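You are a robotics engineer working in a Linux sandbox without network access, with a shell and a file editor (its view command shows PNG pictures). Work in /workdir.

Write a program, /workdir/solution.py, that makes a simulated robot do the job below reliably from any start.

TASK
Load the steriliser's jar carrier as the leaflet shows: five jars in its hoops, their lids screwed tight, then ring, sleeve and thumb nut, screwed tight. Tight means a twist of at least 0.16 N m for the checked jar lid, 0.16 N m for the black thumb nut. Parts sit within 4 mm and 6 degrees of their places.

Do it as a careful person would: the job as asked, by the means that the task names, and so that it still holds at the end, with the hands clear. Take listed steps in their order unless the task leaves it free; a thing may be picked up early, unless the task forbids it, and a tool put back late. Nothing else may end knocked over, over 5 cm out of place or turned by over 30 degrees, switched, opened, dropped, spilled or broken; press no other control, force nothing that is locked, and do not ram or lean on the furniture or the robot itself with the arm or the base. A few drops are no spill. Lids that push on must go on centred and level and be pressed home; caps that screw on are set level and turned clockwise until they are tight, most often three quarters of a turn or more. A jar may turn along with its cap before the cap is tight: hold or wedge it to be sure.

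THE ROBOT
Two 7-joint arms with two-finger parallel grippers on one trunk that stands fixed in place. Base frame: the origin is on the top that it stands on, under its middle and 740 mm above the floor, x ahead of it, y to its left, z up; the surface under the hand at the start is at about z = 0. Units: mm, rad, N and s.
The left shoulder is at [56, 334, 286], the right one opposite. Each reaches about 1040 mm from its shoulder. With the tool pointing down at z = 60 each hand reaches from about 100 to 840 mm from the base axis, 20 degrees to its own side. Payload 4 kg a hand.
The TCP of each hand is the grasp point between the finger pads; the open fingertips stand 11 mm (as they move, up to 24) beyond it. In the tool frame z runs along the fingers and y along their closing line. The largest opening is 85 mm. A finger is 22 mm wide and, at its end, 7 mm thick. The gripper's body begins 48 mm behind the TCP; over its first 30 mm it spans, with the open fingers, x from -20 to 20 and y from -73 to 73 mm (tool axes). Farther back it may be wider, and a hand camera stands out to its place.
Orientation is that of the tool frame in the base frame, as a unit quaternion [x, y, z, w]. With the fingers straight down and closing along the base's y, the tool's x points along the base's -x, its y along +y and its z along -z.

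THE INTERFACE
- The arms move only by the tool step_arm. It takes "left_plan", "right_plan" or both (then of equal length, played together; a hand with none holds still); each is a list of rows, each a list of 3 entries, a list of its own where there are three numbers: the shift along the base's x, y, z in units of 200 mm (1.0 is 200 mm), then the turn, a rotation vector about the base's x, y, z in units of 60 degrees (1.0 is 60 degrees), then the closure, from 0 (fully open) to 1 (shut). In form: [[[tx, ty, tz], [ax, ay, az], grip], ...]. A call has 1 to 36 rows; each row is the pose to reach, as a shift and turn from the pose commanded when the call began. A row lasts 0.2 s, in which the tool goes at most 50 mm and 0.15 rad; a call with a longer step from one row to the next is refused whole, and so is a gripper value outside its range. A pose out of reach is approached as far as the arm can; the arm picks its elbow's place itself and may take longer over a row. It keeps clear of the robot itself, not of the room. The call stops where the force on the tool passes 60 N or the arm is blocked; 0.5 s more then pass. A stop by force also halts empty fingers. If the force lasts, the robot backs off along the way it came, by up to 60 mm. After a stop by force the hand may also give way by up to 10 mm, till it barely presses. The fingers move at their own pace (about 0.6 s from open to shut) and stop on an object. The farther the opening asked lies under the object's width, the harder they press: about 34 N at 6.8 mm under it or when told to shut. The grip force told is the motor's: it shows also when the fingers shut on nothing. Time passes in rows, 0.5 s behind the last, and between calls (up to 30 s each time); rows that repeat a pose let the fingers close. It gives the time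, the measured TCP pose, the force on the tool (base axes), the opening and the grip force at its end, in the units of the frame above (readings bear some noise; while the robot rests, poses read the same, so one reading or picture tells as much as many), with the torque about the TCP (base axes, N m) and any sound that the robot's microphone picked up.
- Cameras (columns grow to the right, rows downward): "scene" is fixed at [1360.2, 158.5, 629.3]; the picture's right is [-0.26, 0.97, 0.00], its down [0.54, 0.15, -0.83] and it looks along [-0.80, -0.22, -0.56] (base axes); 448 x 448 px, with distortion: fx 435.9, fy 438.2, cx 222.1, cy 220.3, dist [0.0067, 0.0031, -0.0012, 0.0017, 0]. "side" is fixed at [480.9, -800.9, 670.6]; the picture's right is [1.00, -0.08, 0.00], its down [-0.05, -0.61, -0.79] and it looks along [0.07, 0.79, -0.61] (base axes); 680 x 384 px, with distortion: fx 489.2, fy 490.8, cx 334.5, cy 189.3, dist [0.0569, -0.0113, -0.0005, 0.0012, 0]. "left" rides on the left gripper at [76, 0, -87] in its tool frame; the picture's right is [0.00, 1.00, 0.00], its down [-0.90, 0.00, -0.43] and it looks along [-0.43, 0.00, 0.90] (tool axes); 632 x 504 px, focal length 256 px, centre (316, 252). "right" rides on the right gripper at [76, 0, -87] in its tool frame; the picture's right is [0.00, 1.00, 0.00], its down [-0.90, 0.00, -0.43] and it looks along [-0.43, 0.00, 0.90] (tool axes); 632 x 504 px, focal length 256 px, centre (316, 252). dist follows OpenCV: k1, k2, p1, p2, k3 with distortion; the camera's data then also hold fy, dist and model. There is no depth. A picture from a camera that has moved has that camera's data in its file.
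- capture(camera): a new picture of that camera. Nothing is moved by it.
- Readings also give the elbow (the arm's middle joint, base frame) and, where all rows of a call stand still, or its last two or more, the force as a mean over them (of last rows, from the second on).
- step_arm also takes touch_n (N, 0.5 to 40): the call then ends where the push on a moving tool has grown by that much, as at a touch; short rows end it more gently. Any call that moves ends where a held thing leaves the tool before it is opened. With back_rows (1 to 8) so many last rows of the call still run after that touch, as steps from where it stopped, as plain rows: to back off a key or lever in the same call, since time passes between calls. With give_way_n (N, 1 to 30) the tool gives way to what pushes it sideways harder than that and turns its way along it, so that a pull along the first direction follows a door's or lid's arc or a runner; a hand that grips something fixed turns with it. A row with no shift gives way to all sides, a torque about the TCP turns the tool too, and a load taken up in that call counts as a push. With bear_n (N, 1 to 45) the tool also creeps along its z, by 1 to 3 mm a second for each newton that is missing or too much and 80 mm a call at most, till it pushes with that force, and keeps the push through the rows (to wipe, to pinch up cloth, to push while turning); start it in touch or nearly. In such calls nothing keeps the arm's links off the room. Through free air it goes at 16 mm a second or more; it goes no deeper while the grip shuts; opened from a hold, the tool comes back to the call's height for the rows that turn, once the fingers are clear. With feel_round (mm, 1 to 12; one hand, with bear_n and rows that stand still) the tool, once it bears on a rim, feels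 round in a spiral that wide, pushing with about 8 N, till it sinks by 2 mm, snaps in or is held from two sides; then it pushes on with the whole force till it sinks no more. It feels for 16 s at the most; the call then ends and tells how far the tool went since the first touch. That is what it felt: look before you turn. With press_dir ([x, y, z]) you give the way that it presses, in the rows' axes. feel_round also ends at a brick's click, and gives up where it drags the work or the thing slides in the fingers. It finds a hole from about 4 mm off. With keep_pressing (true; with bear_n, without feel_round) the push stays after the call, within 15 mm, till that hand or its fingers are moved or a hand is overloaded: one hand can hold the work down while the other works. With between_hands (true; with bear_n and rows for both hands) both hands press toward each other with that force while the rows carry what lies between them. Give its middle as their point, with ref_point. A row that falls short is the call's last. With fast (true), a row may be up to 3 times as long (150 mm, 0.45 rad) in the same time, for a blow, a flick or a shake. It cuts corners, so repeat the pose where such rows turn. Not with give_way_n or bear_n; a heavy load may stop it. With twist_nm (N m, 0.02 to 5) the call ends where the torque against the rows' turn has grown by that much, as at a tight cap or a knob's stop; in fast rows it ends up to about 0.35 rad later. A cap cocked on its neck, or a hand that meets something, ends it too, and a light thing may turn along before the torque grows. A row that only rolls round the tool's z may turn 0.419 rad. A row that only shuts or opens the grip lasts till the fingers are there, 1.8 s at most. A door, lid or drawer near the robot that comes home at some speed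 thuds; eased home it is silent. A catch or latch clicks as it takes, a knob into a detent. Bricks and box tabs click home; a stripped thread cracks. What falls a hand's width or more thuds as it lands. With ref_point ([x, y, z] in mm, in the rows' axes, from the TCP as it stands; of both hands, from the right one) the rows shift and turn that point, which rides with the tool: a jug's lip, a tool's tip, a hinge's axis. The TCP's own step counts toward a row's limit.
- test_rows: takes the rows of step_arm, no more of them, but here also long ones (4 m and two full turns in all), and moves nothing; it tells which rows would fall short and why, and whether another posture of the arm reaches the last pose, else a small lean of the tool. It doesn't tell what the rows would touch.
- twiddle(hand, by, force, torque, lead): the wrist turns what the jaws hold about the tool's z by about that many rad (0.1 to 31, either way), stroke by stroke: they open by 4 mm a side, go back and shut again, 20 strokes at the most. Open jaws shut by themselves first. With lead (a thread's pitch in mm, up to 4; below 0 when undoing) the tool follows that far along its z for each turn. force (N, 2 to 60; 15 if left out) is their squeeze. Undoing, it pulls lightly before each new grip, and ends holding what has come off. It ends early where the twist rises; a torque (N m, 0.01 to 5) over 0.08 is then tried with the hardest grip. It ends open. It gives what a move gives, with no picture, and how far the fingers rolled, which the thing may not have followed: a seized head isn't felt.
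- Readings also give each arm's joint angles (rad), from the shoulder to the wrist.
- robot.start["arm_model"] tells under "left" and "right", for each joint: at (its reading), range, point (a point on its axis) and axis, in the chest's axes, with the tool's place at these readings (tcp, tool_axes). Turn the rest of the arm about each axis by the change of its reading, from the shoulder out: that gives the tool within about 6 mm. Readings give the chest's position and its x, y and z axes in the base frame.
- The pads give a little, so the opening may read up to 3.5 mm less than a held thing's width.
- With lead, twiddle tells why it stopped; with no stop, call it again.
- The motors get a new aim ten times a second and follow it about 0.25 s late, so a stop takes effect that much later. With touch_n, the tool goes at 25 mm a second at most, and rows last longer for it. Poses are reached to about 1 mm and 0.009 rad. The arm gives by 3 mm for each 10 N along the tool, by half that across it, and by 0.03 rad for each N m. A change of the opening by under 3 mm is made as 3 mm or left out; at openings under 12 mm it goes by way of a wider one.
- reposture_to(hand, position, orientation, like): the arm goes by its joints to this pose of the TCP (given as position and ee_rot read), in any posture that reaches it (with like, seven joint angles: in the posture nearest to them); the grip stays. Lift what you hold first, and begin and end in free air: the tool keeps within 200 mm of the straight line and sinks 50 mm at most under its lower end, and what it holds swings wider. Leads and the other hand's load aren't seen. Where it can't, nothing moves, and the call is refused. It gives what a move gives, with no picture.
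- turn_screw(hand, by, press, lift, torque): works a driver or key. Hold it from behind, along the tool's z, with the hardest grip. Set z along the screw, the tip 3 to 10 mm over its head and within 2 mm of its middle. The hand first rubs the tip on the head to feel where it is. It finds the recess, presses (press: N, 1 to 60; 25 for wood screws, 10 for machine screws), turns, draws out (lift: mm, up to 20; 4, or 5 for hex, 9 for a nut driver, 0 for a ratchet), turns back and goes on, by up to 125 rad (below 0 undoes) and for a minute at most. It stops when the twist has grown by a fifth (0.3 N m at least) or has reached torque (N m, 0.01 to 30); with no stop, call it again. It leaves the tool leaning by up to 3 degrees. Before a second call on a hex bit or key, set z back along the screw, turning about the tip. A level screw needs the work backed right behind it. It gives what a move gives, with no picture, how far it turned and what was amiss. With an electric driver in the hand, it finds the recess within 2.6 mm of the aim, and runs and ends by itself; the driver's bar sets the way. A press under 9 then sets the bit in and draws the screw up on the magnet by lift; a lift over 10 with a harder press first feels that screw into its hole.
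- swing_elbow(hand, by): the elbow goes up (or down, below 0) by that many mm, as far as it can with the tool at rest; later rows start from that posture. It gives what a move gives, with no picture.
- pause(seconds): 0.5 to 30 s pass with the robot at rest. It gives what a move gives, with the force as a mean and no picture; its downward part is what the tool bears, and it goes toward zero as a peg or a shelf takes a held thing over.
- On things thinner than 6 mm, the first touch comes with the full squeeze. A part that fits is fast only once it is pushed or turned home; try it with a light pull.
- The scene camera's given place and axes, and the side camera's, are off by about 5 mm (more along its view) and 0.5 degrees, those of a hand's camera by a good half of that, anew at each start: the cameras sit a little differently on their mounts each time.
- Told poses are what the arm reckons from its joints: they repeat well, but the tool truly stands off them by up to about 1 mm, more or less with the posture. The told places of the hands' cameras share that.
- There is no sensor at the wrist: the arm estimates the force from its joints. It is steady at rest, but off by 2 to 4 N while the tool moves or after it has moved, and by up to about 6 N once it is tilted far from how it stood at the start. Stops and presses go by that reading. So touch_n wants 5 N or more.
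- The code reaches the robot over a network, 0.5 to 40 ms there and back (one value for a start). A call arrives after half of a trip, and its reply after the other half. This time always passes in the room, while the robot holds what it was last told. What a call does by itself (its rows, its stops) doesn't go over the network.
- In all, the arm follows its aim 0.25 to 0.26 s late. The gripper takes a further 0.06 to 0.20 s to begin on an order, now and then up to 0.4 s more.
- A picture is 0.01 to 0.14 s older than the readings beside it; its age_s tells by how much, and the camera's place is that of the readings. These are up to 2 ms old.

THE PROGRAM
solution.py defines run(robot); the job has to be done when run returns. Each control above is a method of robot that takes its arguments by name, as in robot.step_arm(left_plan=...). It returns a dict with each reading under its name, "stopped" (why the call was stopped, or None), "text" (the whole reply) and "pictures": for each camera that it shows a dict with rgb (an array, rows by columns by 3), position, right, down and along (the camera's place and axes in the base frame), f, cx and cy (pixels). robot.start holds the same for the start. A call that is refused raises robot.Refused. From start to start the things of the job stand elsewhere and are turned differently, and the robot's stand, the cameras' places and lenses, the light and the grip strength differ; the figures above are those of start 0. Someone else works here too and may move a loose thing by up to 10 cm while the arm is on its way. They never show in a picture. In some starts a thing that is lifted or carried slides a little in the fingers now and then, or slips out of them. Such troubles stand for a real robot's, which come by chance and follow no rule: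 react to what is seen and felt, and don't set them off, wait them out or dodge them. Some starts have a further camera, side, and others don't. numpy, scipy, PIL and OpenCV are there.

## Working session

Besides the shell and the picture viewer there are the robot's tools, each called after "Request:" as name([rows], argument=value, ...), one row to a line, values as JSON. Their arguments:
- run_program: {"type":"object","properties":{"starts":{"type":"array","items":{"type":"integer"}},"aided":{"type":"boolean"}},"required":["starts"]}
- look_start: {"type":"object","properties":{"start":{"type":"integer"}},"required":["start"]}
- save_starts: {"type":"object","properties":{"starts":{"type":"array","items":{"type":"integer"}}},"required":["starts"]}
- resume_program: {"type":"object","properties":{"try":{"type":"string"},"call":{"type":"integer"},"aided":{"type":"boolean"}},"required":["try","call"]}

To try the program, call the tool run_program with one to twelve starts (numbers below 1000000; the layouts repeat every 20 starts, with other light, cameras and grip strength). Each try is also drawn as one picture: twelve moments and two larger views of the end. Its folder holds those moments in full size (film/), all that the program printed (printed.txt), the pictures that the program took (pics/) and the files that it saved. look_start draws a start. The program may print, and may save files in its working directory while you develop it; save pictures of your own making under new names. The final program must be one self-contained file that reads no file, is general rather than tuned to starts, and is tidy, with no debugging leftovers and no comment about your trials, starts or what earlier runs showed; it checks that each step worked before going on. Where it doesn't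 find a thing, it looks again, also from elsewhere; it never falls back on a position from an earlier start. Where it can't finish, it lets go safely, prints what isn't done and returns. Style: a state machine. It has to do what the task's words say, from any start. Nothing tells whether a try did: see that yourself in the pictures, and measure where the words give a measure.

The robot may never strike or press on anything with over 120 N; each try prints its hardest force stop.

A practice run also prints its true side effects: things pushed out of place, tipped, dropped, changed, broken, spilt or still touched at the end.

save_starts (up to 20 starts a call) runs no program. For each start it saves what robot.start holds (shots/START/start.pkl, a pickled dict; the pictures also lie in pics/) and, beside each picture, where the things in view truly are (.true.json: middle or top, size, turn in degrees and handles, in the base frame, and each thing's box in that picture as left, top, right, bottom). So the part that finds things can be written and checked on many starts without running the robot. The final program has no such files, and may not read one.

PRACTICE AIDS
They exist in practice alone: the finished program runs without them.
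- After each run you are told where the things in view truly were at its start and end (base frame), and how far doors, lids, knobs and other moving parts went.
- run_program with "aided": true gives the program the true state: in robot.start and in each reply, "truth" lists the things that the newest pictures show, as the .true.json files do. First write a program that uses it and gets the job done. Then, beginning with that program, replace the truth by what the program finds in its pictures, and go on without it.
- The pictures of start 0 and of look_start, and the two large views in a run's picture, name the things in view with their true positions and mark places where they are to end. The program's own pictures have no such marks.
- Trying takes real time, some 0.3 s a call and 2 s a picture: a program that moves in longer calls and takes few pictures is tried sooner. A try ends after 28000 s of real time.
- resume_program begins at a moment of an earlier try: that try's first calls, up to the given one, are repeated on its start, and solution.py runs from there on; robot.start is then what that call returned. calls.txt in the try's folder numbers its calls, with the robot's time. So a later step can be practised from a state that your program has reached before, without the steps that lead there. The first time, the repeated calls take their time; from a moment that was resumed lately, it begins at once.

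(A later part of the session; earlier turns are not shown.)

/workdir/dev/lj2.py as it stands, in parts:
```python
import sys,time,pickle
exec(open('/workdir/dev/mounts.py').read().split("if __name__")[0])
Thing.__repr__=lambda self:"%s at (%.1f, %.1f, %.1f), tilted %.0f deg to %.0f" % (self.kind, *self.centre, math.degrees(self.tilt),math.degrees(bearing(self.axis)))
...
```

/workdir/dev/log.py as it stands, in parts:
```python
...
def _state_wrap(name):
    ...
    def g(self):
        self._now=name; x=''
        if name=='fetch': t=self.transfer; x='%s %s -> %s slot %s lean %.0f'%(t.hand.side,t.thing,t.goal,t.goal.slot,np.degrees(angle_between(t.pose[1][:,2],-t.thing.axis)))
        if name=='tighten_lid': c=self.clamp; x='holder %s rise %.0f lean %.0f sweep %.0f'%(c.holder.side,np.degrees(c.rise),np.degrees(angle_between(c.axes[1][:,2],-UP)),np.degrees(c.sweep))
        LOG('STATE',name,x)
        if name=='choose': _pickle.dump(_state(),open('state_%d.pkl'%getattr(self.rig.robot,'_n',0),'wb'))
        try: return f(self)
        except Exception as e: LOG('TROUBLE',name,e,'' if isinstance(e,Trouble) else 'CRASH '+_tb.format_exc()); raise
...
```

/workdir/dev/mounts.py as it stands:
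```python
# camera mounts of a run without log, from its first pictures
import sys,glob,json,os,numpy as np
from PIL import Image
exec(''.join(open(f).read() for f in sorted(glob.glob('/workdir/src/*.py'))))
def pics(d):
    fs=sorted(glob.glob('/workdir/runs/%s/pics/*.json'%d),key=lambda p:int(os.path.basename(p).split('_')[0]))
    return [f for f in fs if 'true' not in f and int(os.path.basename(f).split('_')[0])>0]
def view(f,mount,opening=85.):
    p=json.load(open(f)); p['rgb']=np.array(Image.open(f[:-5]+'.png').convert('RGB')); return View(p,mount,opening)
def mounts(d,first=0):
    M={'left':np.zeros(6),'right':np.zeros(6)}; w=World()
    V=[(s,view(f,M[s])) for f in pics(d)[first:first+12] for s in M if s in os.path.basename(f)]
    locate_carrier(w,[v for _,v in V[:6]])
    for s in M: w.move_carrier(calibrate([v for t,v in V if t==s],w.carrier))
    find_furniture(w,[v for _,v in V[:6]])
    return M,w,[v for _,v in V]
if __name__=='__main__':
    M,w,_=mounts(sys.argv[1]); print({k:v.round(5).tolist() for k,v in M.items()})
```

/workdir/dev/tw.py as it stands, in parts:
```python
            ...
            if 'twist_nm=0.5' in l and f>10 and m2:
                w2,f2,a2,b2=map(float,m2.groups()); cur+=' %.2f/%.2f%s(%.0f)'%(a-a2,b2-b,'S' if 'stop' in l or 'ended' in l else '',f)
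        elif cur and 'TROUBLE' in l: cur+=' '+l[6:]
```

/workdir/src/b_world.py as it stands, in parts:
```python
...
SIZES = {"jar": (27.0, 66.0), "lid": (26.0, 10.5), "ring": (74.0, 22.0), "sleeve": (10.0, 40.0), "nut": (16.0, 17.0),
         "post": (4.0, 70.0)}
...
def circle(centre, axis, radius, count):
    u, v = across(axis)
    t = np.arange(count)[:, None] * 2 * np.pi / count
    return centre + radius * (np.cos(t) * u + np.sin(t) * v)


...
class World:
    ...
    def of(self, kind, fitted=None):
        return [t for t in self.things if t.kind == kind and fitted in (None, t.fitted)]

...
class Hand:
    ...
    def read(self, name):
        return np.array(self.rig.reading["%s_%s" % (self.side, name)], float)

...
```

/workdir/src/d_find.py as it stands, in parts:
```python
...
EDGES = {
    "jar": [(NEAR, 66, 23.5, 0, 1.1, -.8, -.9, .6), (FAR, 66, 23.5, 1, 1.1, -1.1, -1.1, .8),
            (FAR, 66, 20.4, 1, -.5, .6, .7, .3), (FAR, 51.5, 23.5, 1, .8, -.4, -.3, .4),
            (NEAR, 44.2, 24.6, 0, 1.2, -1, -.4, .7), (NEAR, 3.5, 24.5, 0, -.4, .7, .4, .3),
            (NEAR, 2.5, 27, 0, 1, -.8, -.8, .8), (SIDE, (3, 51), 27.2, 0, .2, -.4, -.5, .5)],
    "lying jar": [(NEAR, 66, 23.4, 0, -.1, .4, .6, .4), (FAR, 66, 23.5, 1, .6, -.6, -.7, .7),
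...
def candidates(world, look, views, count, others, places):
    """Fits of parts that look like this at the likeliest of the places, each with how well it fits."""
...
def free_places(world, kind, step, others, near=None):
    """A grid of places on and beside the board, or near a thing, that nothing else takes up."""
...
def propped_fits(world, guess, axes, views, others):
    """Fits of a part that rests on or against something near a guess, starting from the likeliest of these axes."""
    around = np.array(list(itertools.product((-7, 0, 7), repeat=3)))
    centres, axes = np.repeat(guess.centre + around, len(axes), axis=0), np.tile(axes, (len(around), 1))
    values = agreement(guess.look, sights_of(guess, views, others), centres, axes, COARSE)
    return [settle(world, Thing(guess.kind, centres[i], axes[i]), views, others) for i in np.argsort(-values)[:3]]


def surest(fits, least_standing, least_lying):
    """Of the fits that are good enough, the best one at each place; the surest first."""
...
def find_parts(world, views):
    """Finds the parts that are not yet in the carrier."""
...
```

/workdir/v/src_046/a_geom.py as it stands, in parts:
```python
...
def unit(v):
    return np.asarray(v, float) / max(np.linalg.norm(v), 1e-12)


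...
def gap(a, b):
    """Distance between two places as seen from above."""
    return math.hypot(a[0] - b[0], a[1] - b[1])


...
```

```bash
cd /workdir && nproc; cat > dev/lj3.py <<'E'
import sys,time,pickle
exec(open('/workdir/dev/mounts.py').read().split("if __name__")[0])
for d in sys.argv[1:]:
    try: M,w,V=mounts(d)
    except Exception as e: print(d,'skip',e); continue
    views=V[:12]; find_parts(w,views); out=[]
    for kind in 'jar','ring','nut','sleeve':
        others=[t for t in w.things if t.kind==kind or ['ring','jar','lid','nut','sleeve'].index(t.kind)<['ring','jar','lid','nut','sleeve'].index(kind)]
        fits=[]
        for look,coarser in (kind,1.0),('lying '+kind,1.4):
            if look in EDGES: fits+=candidates(w,look,views,4,others,free_places(w,kind,coarser*(3 if SIZES[kind][0]<20 else 4),others))
        fits=[f for f in fits if all(gap(f[0].centre,o.centre)>1.3*o.radius for o in w.of(kind))]
        P=[]
        for g in surest(fits,.17,.31)[:3]:
            axes=[unit(a) for k in (1,2,3) for a in circle(g.axis,g.axis,.2*k,6*k)]
            P+=propped_fits(w,g,axes,views,others)
        b=lambda F:'%.2f/%.2f'%tuple(max([v for t,v in F if t.lying==l],default=0) for l in (False,True))
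        out.append('%s %s -> %s'%(kind,b(fits),b(P)))
    print(d,len(w.things),' | '.join(out),flush=True)
E
export OMP_NUM_THREADS=1 OPENBLAS_NUM_THREADS=1; (timeout 560 python3 dev/lj3.py 046_start30{0,1,3,4,5,6} > /tmp/a.txt 2>&1 & timeout 560 python3 dev/lj3.py 046_start3{07,08,09,10} 041_start227 041_start226 > /tmp/b.txt 2>&1; wait); cat /tmp/a.txt /tmp/b.txt
```

```text
2
046_start300 13 jar 0.20/0.40 -> 0.00/0.43 | ring 0.16/0.00 -> 0.00/0.00 | nut 0.43/0.00 -> 0.43/0.00 | sleeve 0.00/0.55 -> 0.00/0.69
046_start301 13 jar 0.26/0.46 -> 0.26/0.52 | ring 0.11/0.00 -> 0.00/0.00 | nut 0.21/0.00 -> 0.22/0.00 | sleeve 0.44/0.43 -> 0.42/0.45
046_start303 13 jar 0.17/0.34 -> 0.00/0.41 | ring 0.15/0.00 -> 0.00/0.00 | nut 0.23/0.00 -> 0.27/0.00 | sleeve 0.00/0.59 -> 0.44/0.49
046_start304 13 jar 0.21/0.39 -> 0.00/0.41 | ring 0.12/0.00 -> 0.00/0.00 | nut 0.28/0.00 -> 0.28/0.00 | sleeve 0.00/0.44 -> 0.00/0.55
046_start305 13 jar 0.21/0.39 -> 0.24/0.39 | ring 0.11/0.00 -> 0.00/0.00 | nut 0.29/0.00 -> 0.38/0.00 | sleeve 0.00/0.55 -> 0.00/0.54
046_start306 13 jar 0.16/0.00 -> 0.00/0.00 | ring 0.06/0.00 -> 0.00/0.00 | nut 0.26/0.00 -> 0.30/0.00 | sleeve 0.00/0.56 -> 0.00/0.69
046_start307 13 jar 0.24/0.41 -> 0.00/0.42 | ring 0.15/0.00 -> 0.00/0.00 | nut 0.49/0.00 -> 0.68/0.00 | sleeve 0.29/0.61 -> 0.29/0.61
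046_start308 13 jar 0.19/0.35 -> 0.00/0.36 | ring 0.15/0.00 -> 0.00/0.00 | nut 0.29/0.00 -> 0.29/0.00 | sleeve 0.00/0.68 -> 0.00/0.69
046_start309 13 jar 0.16/0.40 -> 0.00/0.33 | ring 0.16/0.00 -> 0.00/0.00 | nut 0.30/0.00 -> 0.39/0.00 | sleeve 0.33/0.49 -> 0.32/0.49
046_start310 13 jar 0.20/0.42 -> 0.00/0.42 | ring 0.17/0.00 -> 0.17/0.00 | nut 0.37/0.00 -> 0.58/0.00 | sleeve 0.00/0.45 -> 0.00/0.63
041_start227 13 jar 0.21/0.35 -> 0.21/0.37 | ring 0.16/0.00 -> 0.00/0.00 | nut 0.29/0.00 -> 0.48/0.00 | sleeve 0.13/0.47 -> 0.00/0.43
041_start226 13 jar 0.15/0.36 -> 0.00/0.44 | ring 0.09/0.00 -> 0.00/0.00 | nut 0.44/0.00 -> 0.71/0.00 | sleeve 0.00/0.47 -> 0.00/0.60
```

```bash
cd /workdir && ls && ls dev && wc -l src/*.py && grep -n "propped_fits\|surest\|doubtful\|def relief" src/*.py
```

```text
dev
pics
runs
shots
solution.py
src
start0
v
b1.py
b2.py
b3.py
b4.py
c1.py
c2.py
c3.py
c4.py
c5.py
c6.py
c7.py
ck.py
common.py
crop.py
crop2.py
data.py
drops.py
ds.py
e1.py
e2.py
e3.py
ed.py
edit36.py
edit37.py
edit38.py
edit39.py
edit40.py
edit41.py
edit42.py
edit43.py
ends040.py
f1.py
final.sh
force_shift.py
h1.py
h2.py
h3.py
h4.py
h5.py
h6.py
h7.py
h8.py
h9.py
hd.py
hd2.py
hd3.py
hd4.py
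hd5.py
held.py
hook.py
ins.py
ins2.py
k0.py
lean.py
lf.py
lib.py
lidev.py
lj.py
lj2.py
lj3.py
log.py
m1.py
m2.py
map.py
mk.sh
mock.py
mock2.py
mont.py
mounts.py
moved.py
off.py
ov1.py
ov2.py
p1.py
p2.py
p3.py
par.sh
picmap.py
pl.py
q1.py
q2.py
q3.py
reg.py
reg2.py
rel.py
ringspin.py
rr.py
s227.py
sheet.py
sl.sh
slip.py
stop_lids.py
surv.py
sv1.py
sv2.py
sv3.py
sv4.py
t1.py
t2.py
tl.py
tm.py
tr.sh
truth.py
tw.py
undef.py
v1.py
v2.py
v3.py
x10.py
x11.py
x12.py
x13.py
x2.py
x3.py
x4.py
x5.py
x6.py
x7.py
x8.py
x9.py
xa.py
xlib.py
y1.py
   171 src/a_geom.py
   619 src/b_world.py
   208 src/c_view.py
   583 src/d_find.py
   376 src/e_plan.py
   539 src/f_job.py
  2496 total
src/b_world.py:213:    def relief(self, places, reach, skip=()):
src/d_find.py:356:def propped_fits(world, guess, axes, views, others):
src/d_find.py:364:def surest(fits, least_standing, least_lying):
src/d_find.py:365:    """Of the fits that are good enough, the best one at each place; the surest first."""
src/d_find.py:374:    """Up to count loose parts of a kind, the surest first; near tells where one is believed to be."""
src/d_find.py:382:    for doubtful in surest(fits, *least - 0.35)[len(surest(fits, *least)):count + 2]:
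src/d_find.py:383:        if kind == "jar" and len(surest(fits, *least)) < count:
src/d_find.py:384:            axes = [unit(axis) for k in (1, 2, 3) for axis in circle(doubtful.axis, doubtful.axis, 0.2 * k, 6 * k)]
src/d_find.py:385:            fits += propped_fits(world, doubtful, axes, views, others)
src/d_find.py:386:    return surest(fits, *least)[:count]
src/d_find.py:398:            for result in propped_fits(world, Thing("lid", place), axes, views, others)]
```

```bash
cd /workdir && cat src/d_find.py
```

```text
# ---------------------------------------------------------------- the round parts, known by their outlines

NEAR, FAR, SIDE = range(3)
FINE, MEDIUM, COARSE = 0.7, 1.4, None


class Outline:
    """The edges of a round part.

    Each is given as (NEAR or FAR arc, or SIDE lines; height above the foot, or its span; radius; the end from
    which alone it shows, or 0; how light, redness and yellowness typically step outwards; how plain it is).
    """

    def __init__(self, look, density):
        rows, (size, height) = [], SIZES[look.split()[-1]]
        for arc, z, radius, end, *weights in EDGES[look]:
            low, high = z if arc == SIDE else (z, z)
            count = max(int((high - low if arc == SIDE else 3.2 * radius) * density / size), 4)
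            for t in (np.arange(count) + 0.5) / count:
                level = low + (high - low) * t - height / 2
                if arc == SIDE:
                    rows += [(level, radius, 0, way, 0, 0, way * (high - low) / count, end, *weights)
                             for way in (-1, 1)]
                elif arc == NEAR:
                    rows += [(level, radius, 0, 2 * t - 1, 0, 2 / count, 0, end, *weights)]
                else:
                    rows += [(level, radius, 2 * np.pi * t, 1 - 2 * t, 2 * np.pi / count, -2 / count, 0, end, *weights)]
        self.table = np.array(rows, np.float32).T
        self.weights = self.table[8:]

    def pieces(self, view, centres, axes):
        """Points and tangents in the camera's axes, for many poses at once."""
        level, radius, angle, by_limb, sweep, sweep_by_limb, rise, end = self.table[:8]
        place, frame = view.camera()
        centres, axes = ((centres - place) @ frame).astype(np.float32), (axes @ frame).astype(np.float32)
        above = -(centres * axes).sum(1, keepdims=True)
        facing = -centres - above * axes + np.float32(1e-3)
        away = np.linalg.norm(facing, axis=1, keepdims=True)
        facing /= away
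        centres, axes, facing, beside = (a.T[..., None] for a in (centres, axes, facing, np.cross(axes, facing)))
        limb = np.arccos(np.minimum(radius / away, 1))
        angle = angle + by_limb * limb
        cos, sin = radius * np.cos(angle), radius * np.sin(angle)
        tangents = (cos * beside - sin * facing) * (sweep + sweep_by_limb * limb) + rise * axes * (limb > 0)
        return centres + level * axes + cos * facing + sin * beside, tangents * ((above - level) * end >= 0)


EDGES = {
    "jar": [(NEAR, 66, 23.5, 0, 1.1, -.8, -.9, .6), (FAR, 66, 23.5, 1, 1.1, -1.1, -1.1, .8),
            (FAR, 66, 20.4, 1, -.5, .6, .7, .3), (FAR, 51.5, 23.5, 1, .8, -.4, -.3, .4),
            (NEAR, 44.2, 24.6, 0, 1.2, -1, -.4, .7), (NEAR, 3.5, 24.5, 0, -.4, .7, .4, .3),
            (NEAR, 2.5, 27, 0, 1, -.8, -.8, .8), (SIDE, (3, 51), 27.2, 0, .2, -.4, -.5, .5)],
    "lying jar": [(NEAR, 66, 23.4, 0, -.1, .4, .6, .4), (FAR, 66, 23.5, 1, .6, -.6, -.7, .7),
                  (NEAR, 52, 23.5, 0, -.5, .4, .4, .3), (NEAR, 44.2, 24.4, 0, .8, -.7, -.5, .5),
                  (NEAR, 4.5, 22.7, 0, .7, -.2, -.3, .4), (FAR, 4.5, 23, -1, .6, -.9, -.6, .4),
                  (NEAR, 1.5, 26.3, 0, .4, -.5, -.5, .3), (SIDE, (3, 51), 27.2, 0, .2, -.3, -.5, .7),
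                  (SIDE, (6, 44), 24.7, 0, 0, .6, -.1, .3), (SIDE, (57, 66), 23.3, 0, -.7, .4, 0, .4)],
    "lid": [(NEAR, 10.4, 25.9, 1, 1.2, -1, -.5, .7), (FAR, 10.4, 25.9, 1, 1, -.4, -1.1, .6),
            (NEAR, .7, 26.2, 1, -.5, 1, -.6, .6), (SIDE, (0, 10.5), 26.5, 0, 0, .6, -.7, .3),
            (NEAR, 10.4, 26, -1, .5, -1.3, .9, .8), (NEAR, 0, 26.6, -1, -.7, -.3, .5, .4),
            (FAR, 0, 25.8, -1, .4, -1.1, 1, .5), (FAR, 0, 23.9, -1, 1.1, -.6, .5, .5)],
    "sleeve": [(NEAR, 39.5, 4.4, 1, -1.2, .7, -.1, .8), (FAR, 39.5, 4.4, 1, -1.1, .7, 0, .7),
               (NEAR, 40, 10, 0, 1, -.8, -.7, .7), (FAR, 40, 10.1, 1, .9, -.5, -.2, .7),
               (NEAR, 0, 9.7, 0, -.4, .7, .6, .5), (SIDE, (0, 40), 9.8, 0, -.1, .4, .4, .5)],
    "lying sleeve": [(NEAR, 40, 10, 0, -.9, .6, 0, .6), (FAR, 40, 10, 1, -.4, .5, .3, .3),
                     (NEAR, 0, 10, 0, .9, -.6, 0, .6), (FAR, 0, 10, -1, .4, -.5, -.3, .3),
                     (SIDE, (0, 40), 9.8, 0, .8, -.1, .3, .5)],
    "nut": [(NEAR, 17.2, 3.9, 1, -1.2, -.4, -.5, .8), (FAR, 17.2, 3.9, 1, -1.2, -.2, -.4, .7),
            (NEAR, 16.5, 15.2, 0, .3, -.7, -.7, .3), (FAR, 16, 15.2, 1, -.7, -.7, -.8, .6),
            (NEAR, 1.5, 15, 0, -.6, -.3, -.4, .3), (SIDE, (0, 17), 15.3, 0, -.7, -.5, -.6, .5)],
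    "ring": [(NEAR, 22.3, 4, 1, -1.2, .3, .2, .8), (FAR, 22.3, 4, 1, -1.2, .3, .2, .8),
             (NEAR, 22, 11, 1, 1, -.6, -.5, .6), (FAR, 22, 11.3, 1, .8, -.8, -.8, .5),
             (NEAR, 3.3, 57.4, 1, -1.1, 1, 1, .7), (FAR, 3.3, 57.4, 1, -1, 1, 1, .7),
             (NEAR, 3.3, 74.2, 1, 1.1, -1.1, -1.1, .9), (FAR, 3.3, 74.2, 1, 1.1, -1.1, -1.1, .8)]}
OUTLINES = {(look, fine): Outline(look, 8 if fine else 2.2) for look in EDGES for fine in (False, True)}


def agreement(look, sights, centres, axes, scale=FINE):
    """How well the pictures show a part's edges for each pose: about one where it is, zero elsewhere."""
    outline = OUTLINES[look, scale == FINE]
    total, usual = np.zeros(len(centres)), np.full(len(centres), 30.0)
    for view, seen in sights:
        pixels = view.project(centres)
        near = np.flatnonzero((np.abs(pixels / view.middle - 1) < 1.15).all(1))
        if len(near):
            found, length = view.along_edges(*outline.pieces(view, centres[near], axes[near]), scale, seen)
            total[near] += sum((edge * length) @ weight for edge, weight in zip(found, outline.weights))
            usual[near] += length @ (outline.weights ** 2).sum(0)
    return total / usual


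def freedom(shifts=(), turns=()):
    """The ways in which a pose may vary, each as long as it is likely to."""
    return np.array([np.r_[shift, 0, 0, 0] for shift in shifts] + [np.r_[0, 0, 0, turn] for turn in turns])


def fit(thing, sights, ways, scale=FINE, rounds=12, count=120):
    """The pose near the thing's that agrees best with the pictures, and how well."""
    def poses(tries):
        change = tries @ ways
        return thing.centre + change[:, :3], Rotation.from_rotvec(change[:, 3:]).apply(thing.axis)

    def score(tries):
        return agreement(thing.look, sights, *poses(tries), scale) - 0.002 * (tries ** 2).sum(1)

    best, value = climb(score, np.zeros(len(ways)), np.ones(len(ways)), rounds, count)
    centres, axes = poses(best[None])
    return Thing(thing.kind, centres[0], axes[0], thing.spin), value


def refit(thing, sights, ways):
    """Fits to blurred edges first and then to sharp ones."""
    rounds = 4 + len(ways)
    return fit(fit(thing, sights, ways, MEDIUM, rounds, 80)[0], sights, 0.45 * ways, FINE, rounds, 80)


def in_sight(view, thing, others):
    """Where the picture shows neither the gripper nor anything that stands in front of the thing."""
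    lens = view.camera()[0]
    return view.beside([other for other in others if norm(other.top - lens) < norm(thing.top - lens) - 12])


# ---------------------------------------------------------------- straight edges: board, leaflet, spokes

def stitches(corners, weights, spacing):
    """Points and tangents along the lines from corner to corner, and how the edge there looks."""
    rows = []
    for a, b in zip(np.array(corners, float), np.array(corners[1:], float)):
        count = int(norm(b - a) / spacing) + 1
        rows += [np.r_[a + (b - a) * (k + 0.5) / count, (b - a) / count, weights] for k in range(count)]
    return np.array(rows, np.float32).T


BOARD_EDGES = stitches([(*(BOARD_HALF - 1) * signs, BOARD_TOP) for signs in
                        ((-1, -1), (1, -1), (1, 1), (-1, 1), (-1, -1))], (-.3, -.1, -.55, .55), 22)
LEAFLET_EDGES = stitches([(-210, 38, 265), (-210, -95, 3), (210, -95, 3), (210, 38, 265)], (1, -1.1, -1.1, .8), 18)
SPOKE_EDGES = np.hstack([stitches([rot(k * FIFTH * UP) @ (x, 3.6 * side, 0) for x in (17, 54)[::-side]],
                                  (1, -1, -1, .7), 6) for k in range(5) for side in (-1, 1)])


def line_agreement(edges, sights, places, yaws, scale):
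    """How well the pictures show these edges for each place and turn about the vertical."""
    turns = Rotation.from_rotvec(np.outer(yaws, UP)).as_matrix()
    total, usual = 0, 100
    for view, seen in sights:
        lens, frame = view.camera()
        local = (frame.T @ turns).astype(np.float32)
        points = local @ edges[:3] + ((places - lens) @ frame).astype(np.float32)[..., None]
        found, length = view.along_edges(*(a.transpose(1, 0, 2) for a in (points, local @ edges[3:6])), scale, seen)
        total = total + sum((edge * length) @ weight for edge, weight in zip(found, edges[6:]))
        usual = usual + length @ (edges[6:] ** 2).sum(0)
    return total / np.sqrt(usual) / np.sqrt(len(sights))


def search_flat(edges, views, centre, yaws, alongs, acrosses):
    """The board or the leaflet: first the line it stands along, then its place on that line."""
    sights = [(view, view.clear) for view in views]

    def score(tries, scale=MEDIUM):
        at = complex(*centre[:2]) + (tries[:, 0] + 1j * tries[:, 1]) * np.exp(1j * tries[:, 2])
        return line_agreement(edges, sights, np.column_stack([at.real, at.imag, 0 * at.real]), tries[:, 2], scale)

    def better(start):
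        tries = start + np.outer(alongs, (1, 0, 0))
        rough, _ = climb(score, tries[score(tries).argmax()], (8, 4, 0.02), 6, 64)
        return climb(lambda tries: score(tries, FINE), rough, (2, 1.5, 0.005), 6, 64)

    tries = np.stack(np.meshgrid([0.0], acrosses, yaws), -1).reshape(-1, 3)
    (along, side, yaw), value = max(map(better, peaks(tries * (1, 1, 300), score(tries), 20, 5) / (1, 1, 300)),
                                    key=lambda result: result[1])
    return Flat(*(centre + rot(yaw * UP) @ (along, side, 0))[:2], yaw), value


def peaks(places, values, apart, count):
    """The best places, each at some distance from the better ones."""
    kept, values = [], values.copy()
    while len(kept) < count and values.max() > -np.inf:
        kept.append(places[values.argmax()])
        values[np.linalg.norm(places[:, :3] - kept[-1][:3], axis=1) < apart] = -np.inf
    return np.array(kept)


def find_furniture(world, views):
    """Finds the board under the carrier and the leaflet behind it."""
    board, sure = search_flat(BOARD_EDGES, views, world.carrier.centre, np.arange(0, np.pi, 0.015),
                              np.arange(-250, 251, 5.0), np.arange(-90, 91, 5.0))
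    if heading(board.yaw + np.pi / 2) @ board.centre > 0:
        board.yaw -= np.pi
    leaflet, surer = search_flat(LEAFLET_EDGES, views, board.to_base((0, 330, 0)),
                                 board.yaw + np.arange(-0.5, 0.5, 0.018), np.arange(-300, 301, 5.0),
                                 np.arange(-100, 140, 4.0))
    if sure < 6.5 or surer < 11.5:
        raise Trouble("the board or the leaflet could not be made out")
    world.board, world.leaflet, world.pegs = board, leaflet, [board.to_base((320, 10, 0))]


def spokes_turn(ring, sights):
    """The ring's turn about the vertical."""
    yaws = np.arange(0, FIFTH, 0.01)
    places = np.tile(ring.foot + UP * RING_THICKNESS, (len(yaws), 1))
    return float(yaws[line_agreement(SPOKE_EDGES, sights, places, yaws, FINE).argmax()])


# ---------------------------------------------------------------- looking for parts

AXES = np.eye(3)


def astride(world, kind, places):
    """Centres and axes of a flat part that leans from the table on the board's edge."""
    radius, height = SIZES[kind]
    local = world.board.to_local(places)[:, :2]
    beyond = np.abs(local) - BOARD_HALF
    out = np.maximum(beyond, 0) + 1e-3 * (beyond == beyond.max(1, keepdims=True))
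    away = np.linalg.norm(out, axis=1)
    out = np.pad(np.sign(local) * out / away[:, None], ((0, 0), (0, 1))) @ rot(world.board.yaw * UP).T
    tilt = np.full(len(places), 0.4)
    for _ in range(4):
        tilt = np.arctan2(BOARD_TOP, away - height / 2 * np.sin(tilt) + radius * np.cos(tilt))
    sin, cos = np.sin(tilt)[:, None], np.cos(tilt)[:, None]
    return places * (1, 1, 0) + UP * (radius * sin + height / 2 * cos), UP * cos + out * sin


def lying_poses(kind, feet, slope, sweep):
    """Centres and axes of a long part that lies over these places, with its top end raised by slope."""
    radius, height = SIZES[kind]
    axes = np.array([math.cos(slope) * heading(a) + math.sin(slope) * UP for a in np.arange(0, sweep, np.pi / 9)])
    centres = feet + UP * (radius * math.cos(slope) + height / 2 * math.sin(abs(slope)))
    return np.repeat(centres, len(axes), axis=0), np.tile(axes, (len(feet), 1))


def resting_poses(world, look, places):
    """Centres and axes that a part may have at these places, on the table, on the board or on the board's edge."""
    kind = look.split()[-1]
    radius, height = SIZES[kind]
    inside = -box_distance(world.board.to_local(places)[:, :2], BOARD_HALF)
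    floor = places + np.outer(inside > 0, UP * BOARD_TOP)
    edge = places[(inside < 2) & (inside > -max(radius, height / 2))]
    if look == kind:
        poses = [(floor + UP * height / 2, np.tile(UP, (len(places), 1)))]
    else:
        poses = [lying_poses(kind, floor, 0, 2 * np.pi if kind == "jar" else np.pi)]
    if kind in ("lid", "nut"):
        poses.append(astride(world, kind, edge))
    if kind == "lid":
        poses += [(centres, -axes) for centres, axes in poses]
    poses += [lying_poses(kind, edge, slope, 2 * np.pi)
              for slope in {"sleeve": [0.45], "lying jar": [0.26, -0.26]}.get(look, [])]
    return tuple(np.vstack(column) for column in zip(*poses))


def at_rest(world, thing, sights):
    """The best fit among the poses near the thing's in which it would plainly rest, and how well it fits."""
    inside, results = world.within_board(thing.centre), []
    for floor in {BOARD_TOP * (inside > margin) for margin in (-4, 4)}:
        if thing.lying:
            lying = Thing(thing.kind, at_height(thing.centre, floor + thing.radius), at_height(thing.axis, 0))
            results.append(refit(lying, sights, freedom(AXES[:2] * 1.5, [UP * 0.03])))
        else:
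            results.append(refit(thing.levelled(floor), sights, freedom(AXES[:2] * 2.5)))
    if thing.kind == "lid" and -thing.radius < inside < 3:
        def poses(tries):
            centres, axes = astride(world, thing.kind, np.pad(tries, ((0, 0), (0, 1))))
            return centres, thing.sense * axes

        best, value = climb(lambda tries: agreement(thing.look, sights, *poses(tries)), thing.centre[:2], (2, 2), 7, 64)
        results.append((Thing(thing.kind, *(column[0] for column in poses(best[None]))), value))
    return max(results, key=lambda result: result[1])


def on_its_collar(world, nut, sights):
    """The best fit near a leaning nut's pose in which its collar touches the ground, and how well it fits."""
    floor = world.floor(nut.foot + COLLAR_RADIUS * unit(at_height(nut.axis, 0)))
< truncated lines 276-314 >
...g.height / 2)
    on_edge = -size - 3 < world.within_board(thing.centre) < 5
    propped = any(gap(thing.centre, centre) < size + radius + 2 for centre, radius in footprints(world, others))
    share = 0.96 if on_edge and thing.leaning and thing.kind != "lid" else 0.76 if on_edge or propped else 0.6
    if resting_value > share * value:
        thing, value = resting, resting_value
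    if thing.kind == "ring":
        thing.spin = spokes_turn(thing, sights)
    return thing, value


def footprints(world, things):
    """Middle and radius of the carrier and of these things."""
    return [(world.carrier.centre, PLATE_RADIUS)] + [(thing.centre, thing.radius) for thing in things]


def candidates(world, look, views, count, others, places):
    """Fits of parts that look like this at the likeliest of the places, each with how well it fits."""
    kind = look.split()[-1]
    centres, axes = resting_poses(world, look, places)
    sights = [(view, view.clear) for view in views]
    values = np.concatenate([agreement(look, sights, centres[i:i + 4000], axes[i:i + 4000], COARSE)
                             for i in range(0, len(centres), 4000)])
    guesses = [Thing(kind, pose[:3], pose[3:])
               for pose in peaks(np.hstack([centres, axes]), values, 0.8 * SIZES[kind][0] + 6, count)]
    if look == "lying jar":
        guesses += [Thing(kind, guess.centre + shift * guess.axis, -guess.axis) for guess in guesses
                    for shift in (-6, 6)]
    return [settle(world, guess, views, others) for guess in guesses]


def free_places(world, kind, step, others, near=None):
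    """A grid of places on and beside the board, or near a thing, that nothing else takes up."""
    half = (540, 290) if near is None else (14, 14)
    places = np.stack(np.meshgrid(*(np.arange(-h, h, step) for h in half), [0.0]), -1).reshape(-1, 3)
    places = world.board.to_base(places + (0, 20, 0)) if near is None else places + at_height(near.centre, 0)
    free = (world.leaflet_distance(places + UP * 10) > 0) & (places[:, 0] > 40)
    for centre, radius in footprints(world, others):
        free &= np.linalg.norm(places[:, :2] - centre[:2], axis=1) > radius + 0.5 * min(SIZES[kind])
    return places[free]


def propped_fits(world, guess, axes, views, others):
    """Fits of a part that rests on or against something near a guess, starting from the likeliest of these axes."""
    around = np.array(list(itertools.product((-7, 0, 7), repeat=3)))
    centres, axes = np.repeat(guess.centre + around, len(axes), axis=0), np.tile(axes, (len(around), 1))
    values = agreement(guess.look, sights_of(guess, views, others), centres, axes, COARSE)
    return [settle(world, Thing(guess.kind, centres[i], axes[i]), views, others) for i in np.argsort(-values)[:3]]


def surest(fits, least_standing, least_lying):
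    """Of the fits that are good enough, the best one at each place; the surest first."""
    kept, least = [], {False: least_standing, True: least_lying}
    for thing, value in sorted(fits, key=lambda result: least[result[0].lying] - result[1]):
        if value > least[thing.lying] and all(gap(thing.centre, other.centre) > 1.3 * other.radius for other in kept):
            kept.append(thing)
    return kept


def search_parts(world, kind, views, count, others, near=None):
    """Up to count loose parts of a kind, the surest first; near tells where one is believed to be."""
    fits, least = [], vec(0.52, 0.66 if near is None else 0.58)
    for look, coarser in (kind, 1.0), ("lying " + kind, 1.4):
        places = free_places(world, kind, coarser * (3 if SIZES[kind][0] < 20 else 4), others, near)
        if look in EDGES and len(places) and sum(value > 0.82 for _, value in fits) < count:
            fits = candidates(world, look, views, count + (3 if near is None else 1), others, places) + fits
    if near is not None:
        fits.append(settle(world, near, views, others))
    for doubtful in surest(fits, *least - 0.35)[len(surest(fits, *least)):count + 2]:
        if kind == "jar" and len(surest(fits, *least)) < count:
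            axes = [unit(axis) for k in (1, 2, 3) for axis in circle(doubtful.axis, doubtful.axis, 0.2 * k, 6 * k)]
            fits += propped_fits(world, doubtful, axes, views, others)
    return surest(fits, *least)[:count]


def stray_lid(world, views, others):
    """A lid that rests on or against something, at any tilt, looked for where most views show red; or None."""
    places = np.stack(np.meshgrid(np.arange(-540, 540, 8), np.arange(-270, 310, 8), np.arange(12, 112, 8)), -1)
    places = world.board.to_base(places.reshape(-1, 3))
    places = places[world.leaflet_distance(places) > 5]
    lids = [other for other in others if other.kind == "lid"]
    redness = sum(sample(view.redness() * view.beside(lids), *view.project(places).T[..., None]) for view in views)
    axes = Rotation.random(150, random_state=0).apply(UP)
    fits = [result for place in peaks(places, redness[:, 0], 25, 5)
            for result in propped_fits(world, Thing("lid", place), axes, views, others)]
    lid, value = max(fits, key=lambda result: result[1])
    return lid if value > 0.6 and all(norm(lid.centre - other.centre) > 20 for other in lids) else None


def measure_fitted(world, thing, views, turns=()):
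    """Fits a part that sits in the carrier to the views, level unless turns are allowed; tells how well it fits."""
    sights = sights_of(thing, views, [other for other in world.fitted()
                                      if other.kind != "ring" and gap(other.centre, thing.centre) > 12])
    if not sights:
        return thing, 0.0
    level = Thing(thing.kind, thing.centre, UP, thing.spin)
    found, value = refit(level, sights, freedom(AXES * vec(1.6, 1.6, 1.2), turns))
    if thing.kind == "ring":
        found.spin = spokes_turn(found, sights)
    return found, value


def skin(held):
    """Points on a held thing's top and on the side that faces the lens, from its middle, in the tool frame."""
    points = []
    for centre, axis, radius, half in held.cylinders():
        points += [circle(centre + half * axis, axis, r, int(4 * r))
                   for r in np.arange(radius + 1, max(radius - 17, 2), -1.3)]
        rim = circle(0, axis, radius, int(4 * radius))
        rim = rim[rim @ (LENS - centre) > 1.3 * radius ** 2]
        points += [centre + z * axis + rim for z in np.arange(-half - 1, half, 1.6)]
    return np.vstack(points) - held.centre


def measure_held(held, before, now):
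    """A thing between the pads, by a picture from when it was gripped and a new one, and how surely it is seen.

    It counts as slid only where that shows clearly. Glass changes with what is behind it, so its outline counts too.
    """
    points, pivot, (p, R) = skin(held), vec(0, 0.02, 0), now.tool_pose()

    def looks(view, tries, scale):
        turns = Rotation.from_rotvec(tries[:, 3:] * pivot).as_matrix()
        u, v = np.moveaxis(view.on_tool(held.centre + tries[:, None, :3] + points @ turns.transpose(0, 2, 1)), -1, 0)
        return np.dstack([sample(maps, u, v) for maps in view.edges(scale)]) * sample(view.clear, u, v)[..., None]

    def score(tries, scale=FINE):
        a, b = looks(before, np.zeros((1, 4)), scale), looks(now, tries, scale)
        likeness = (a * b).sum((1, 2)) / np.sqrt((a * a).sum() * (b * b).sum((1, 2)) + 1e-6)
        if held.kind == "jar":
            centres, axes = held.centre + tries[:, :3], Rotation.from_rotvec(tries[:, 3:] * pivot).apply(held.axis)
            likeness += 0.4 * agreement("jar", [(now, now.clear)], p + centres @ R.T, axes @ R.T, scale)
        return likeness - 0.003 * np.abs(tries[:, 3])

    tries = [(x, 0, z, 0) for x in np.arange(-21, 22, 1.5) for z in np.arange(-12, 15, 1.5)]
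    tries = np.array(tries + [(x, 0, z, turn) for x in (-3, -1.5, 0, 1.5, 3) for z in (-3, -1.5, 0, 1.5, 3)
                              for turn in (-12, -9, -6, -3, 3, 6, 9, 12)])
    starts = peaks(tries[:, [0, 2, 3]], score(tries, MEDIUM), 4, 3)
    best, value = max((climb(score, (x, 0, z, turn), (1, 0.4, 1, 1.5), 8, 48) for x, z, turn in starts),
                      key=lambda result: result[1])
    unmoved = float(score(np.zeros((1, 4)))[0])
    if value < unmoved + 0.08:
        return held, unmoved
    turn = rot(best[3] * pivot)
    return held.moved(turn, held.centre - turn @ held.centre + best[:3]), value


# ---------------------------------------------------------------- keeping the picture of the table up to date

def uppermost(world):
    return world.of("ring", True) or [world.in_slot("lid", jar.slot) or jar for jar in world.of("jar", True)]


def carriers_under_parts(world, views, hiding):
    """The likeliest places of a carrier whose plate is mostly hidden, by the uppermost parts in it."""
    parts, old, sights = uppermost(world), world.carrier, [(view, view.beside(hiding)) for view in views]
    offsets, maps = np.arange(-208, 209, 4.0), {}
    places = old.centre + np.stack(np.meshgrid(offsets, offsets, [0.0]), -1).reshape(-1, 3)
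    for kind, z in {part.kind: part.centre[2] for part in parts}.items():
        values = agreement(kind, sights, places + UP * z, np.tile(UP, (len(places), 1)), COARSE)
        maps[kind] = values.reshape(len(offsets), -1).astype(np.float32)
    tries = np.stack(np.meshgrid(*[np.arange(-140, 141, 2.0)] * 2, np.arange(-0.6, 0.61, 0.05)), -1).reshape(-1, 3)
    values = -0.05 * np.abs(tries[:, 2])
    for part in parts:
        at = tries[:, :1] + 1j * tries[:, 1:2] + np.exp(1j * tries[:, 2:]) * complex(*(part.centre - old.centre)[:2])
        values += sample(maps[part.kind], (at.real - offsets[0]) / 4, (at.imag - offsets[0]) / 4)[:, 0]
    for x, y, turn in peaks(tries, values, 20, 2):
        if parts[0].kind == "ring":
            found = measure_fitted(world, Thing("ring", parts[0].centre + (x, y, 0)), views)[0]
            yield Flat(*found.centre[:2], found.spin - world.ring_turn(parts[0]))
        else:
            yield Flat(old.centre[0] + x, old.centre[1] + y, old.yaw + turn)


def hole_matches(world, views, hiding=()):
    """The carrier as each view shows it near where it is believed to be, and how surely."""
    matches = [match_holes(view, world.carrier, 6, 0.06, world.fitted() + list(hiding))[:2] for view in views]
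    return [flat for flat, _ in matches], vec(*(sureness for _, sureness in matches))


def carrier_shows(world, views, hiding=()):
    """Whether the carrier is seen where it is believed to be, by its holes or by the uppermost parts in it."""
    by_holes = hole_matches(world, views, hiding)[1].max()
    if by_holes > 11:
        return True
    fits = [(part, *measure_fitted(world, part, views)) for part in uppermost(world)]
    values = [value * (gap(found.centre, part.centre) < 6) for part, found, value in fits if value]
    return bool(values) and np.mean(values) > (0.2 if by_holes > 8.5 else 0.28)


def locate_carrier(world, views, hiding=()):
    """Finds the carrier anywhere on the table."""
    believed, guesses, tried = world.carrier, [], []
    if not world.of("ring", True):
        for carrier, _ in sorted((guess for view in views for guess in carriers_in(view, vec(480, -30, 0), 320)),
                                 key=lambda guess: -guess[1]):
            if len(guesses) < 4 and all(gap(carrier.centre, other.centre) > 5 for other in guesses):
                guesses.append(carrier)
    if uppermost(world):
        guesses += [believed, *carriers_under_parts(world, views, hiding)]
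    for carrier in guesses:
        world.move_carrier(carrier)
        sureness = (hole_matches(world, views, hiding)[1] ** 2).sum()
        tried.append((carrier, sureness * carrier_shows(world, views, hiding)))
        world.move_carrier(believed or carrier)
    carrier, sureness = max(tried, key=lambda result: result[1])
    if not sureness:
        world.carrier = believed
        raise Trouble("the carrier is not found")
    world.move_carrier(carrier)


def track_carrier(world, views, hiding=()):
    """Measures the carrier where it is believed to be."""
    if not carrier_shows(world, views, hiding):
        raise Trouble("the carrier is no longer where it was")
    flats, sureness = hole_matches(world, views, hiding)
    places, weights = [(*flat.centre[:2], flat.yaw) for flat in flats], list(np.maximum(sureness - 4.5, 0))
    for ring in world.of("ring", True):
        places.append((*measure_fitted(world, ring, views)[0].centre[:2], world.carrier.yaw))
        weights.append(8)
    if sum(weights) > 1:
        world.move_carrier(Flat(*np.average(places, 0, weights)))


def note(world, kind, slot, found):
    """Notes what was found in a slot, or with None that it is empty."""
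    thing = world.in_slot(kind, slot)
    if thing is not None and found is not None:
        thing.adopt(found)
    elif thing is not None:
        world.things.remove(thing)
    elif found is not None:
        found.slot = slot
        world.things.append(found)


def read_carrier(world, views):
    """Measures the parts in the carrier, and notes any that has got into its slot or out of it unawares."""
    for slot in range(0 if world.of("ring", True) else COUNTS["jar"]):
        known = world.in_slot("lid", slot)
        jar, as_jar = measure_fitted(world, world.in_slot("jar", slot) or world.seat("jar", slot), views)
        lid, as_lid = measure_fitted(world, known or world.seat("lid", slot), views)
        in_place = gap(lid.centre, world.hoop(slot)) < 7
        if in_place and as_lid > max(0.42 if known else 0.55, as_jar + 0.1):
            lid.centre[2] = np.clip(lid.foot[2], SCREWED_DOWN["lid"], SEATS["lid"]) + lid.height / 2
            note(world, "lid", slot, lid)
            note(world, "jar", slot, Thing("jar", at_height(lid.centre, SEATS["jar"] + jar.height / 2)))
        elif known and known.screwed:
            continue
        elif as_jar > max(0.45, as_lid * in_place + 0.1) or 0 < as_jar < 0.2 and as_lid < 0.3:
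            note(world, "lid", slot, None)
            note(world, "jar", slot, jar if as_jar > 0.45 else None)
    for kind, below in ("ring", "lid"), ("sleeve", "ring"), ("nut", "sleeve"):
        thing = world.in_slot(kind, 0)
        if not world.free_slots(below) and (thing is None and not world.of(kind) or kind == "ring" and thing):
            found, value = measure_fitted(world, thing or world.seat(kind, 0), views)
            if value > 0.27 and gap(found.centre, world.carrier.centre) < 3.5:
                note(world, kind, 0, found)


def find_parts(world, views):
    """Finds the parts that are not yet in the carrier."""
    known = world.fitted()
    for kind in "ring", "jar", "lid", "nut", "sleeve":
        if world.free_slots(kind):
            known += search_parts(world, kind, views, len(world.free_slots(kind)), known)
    while sum(thing.kind == "lid" for thing in known) < COUNTS["lid"] and (lid := stray_lid(world, views, known)):
        known.append(lid)
    world.things = known
```

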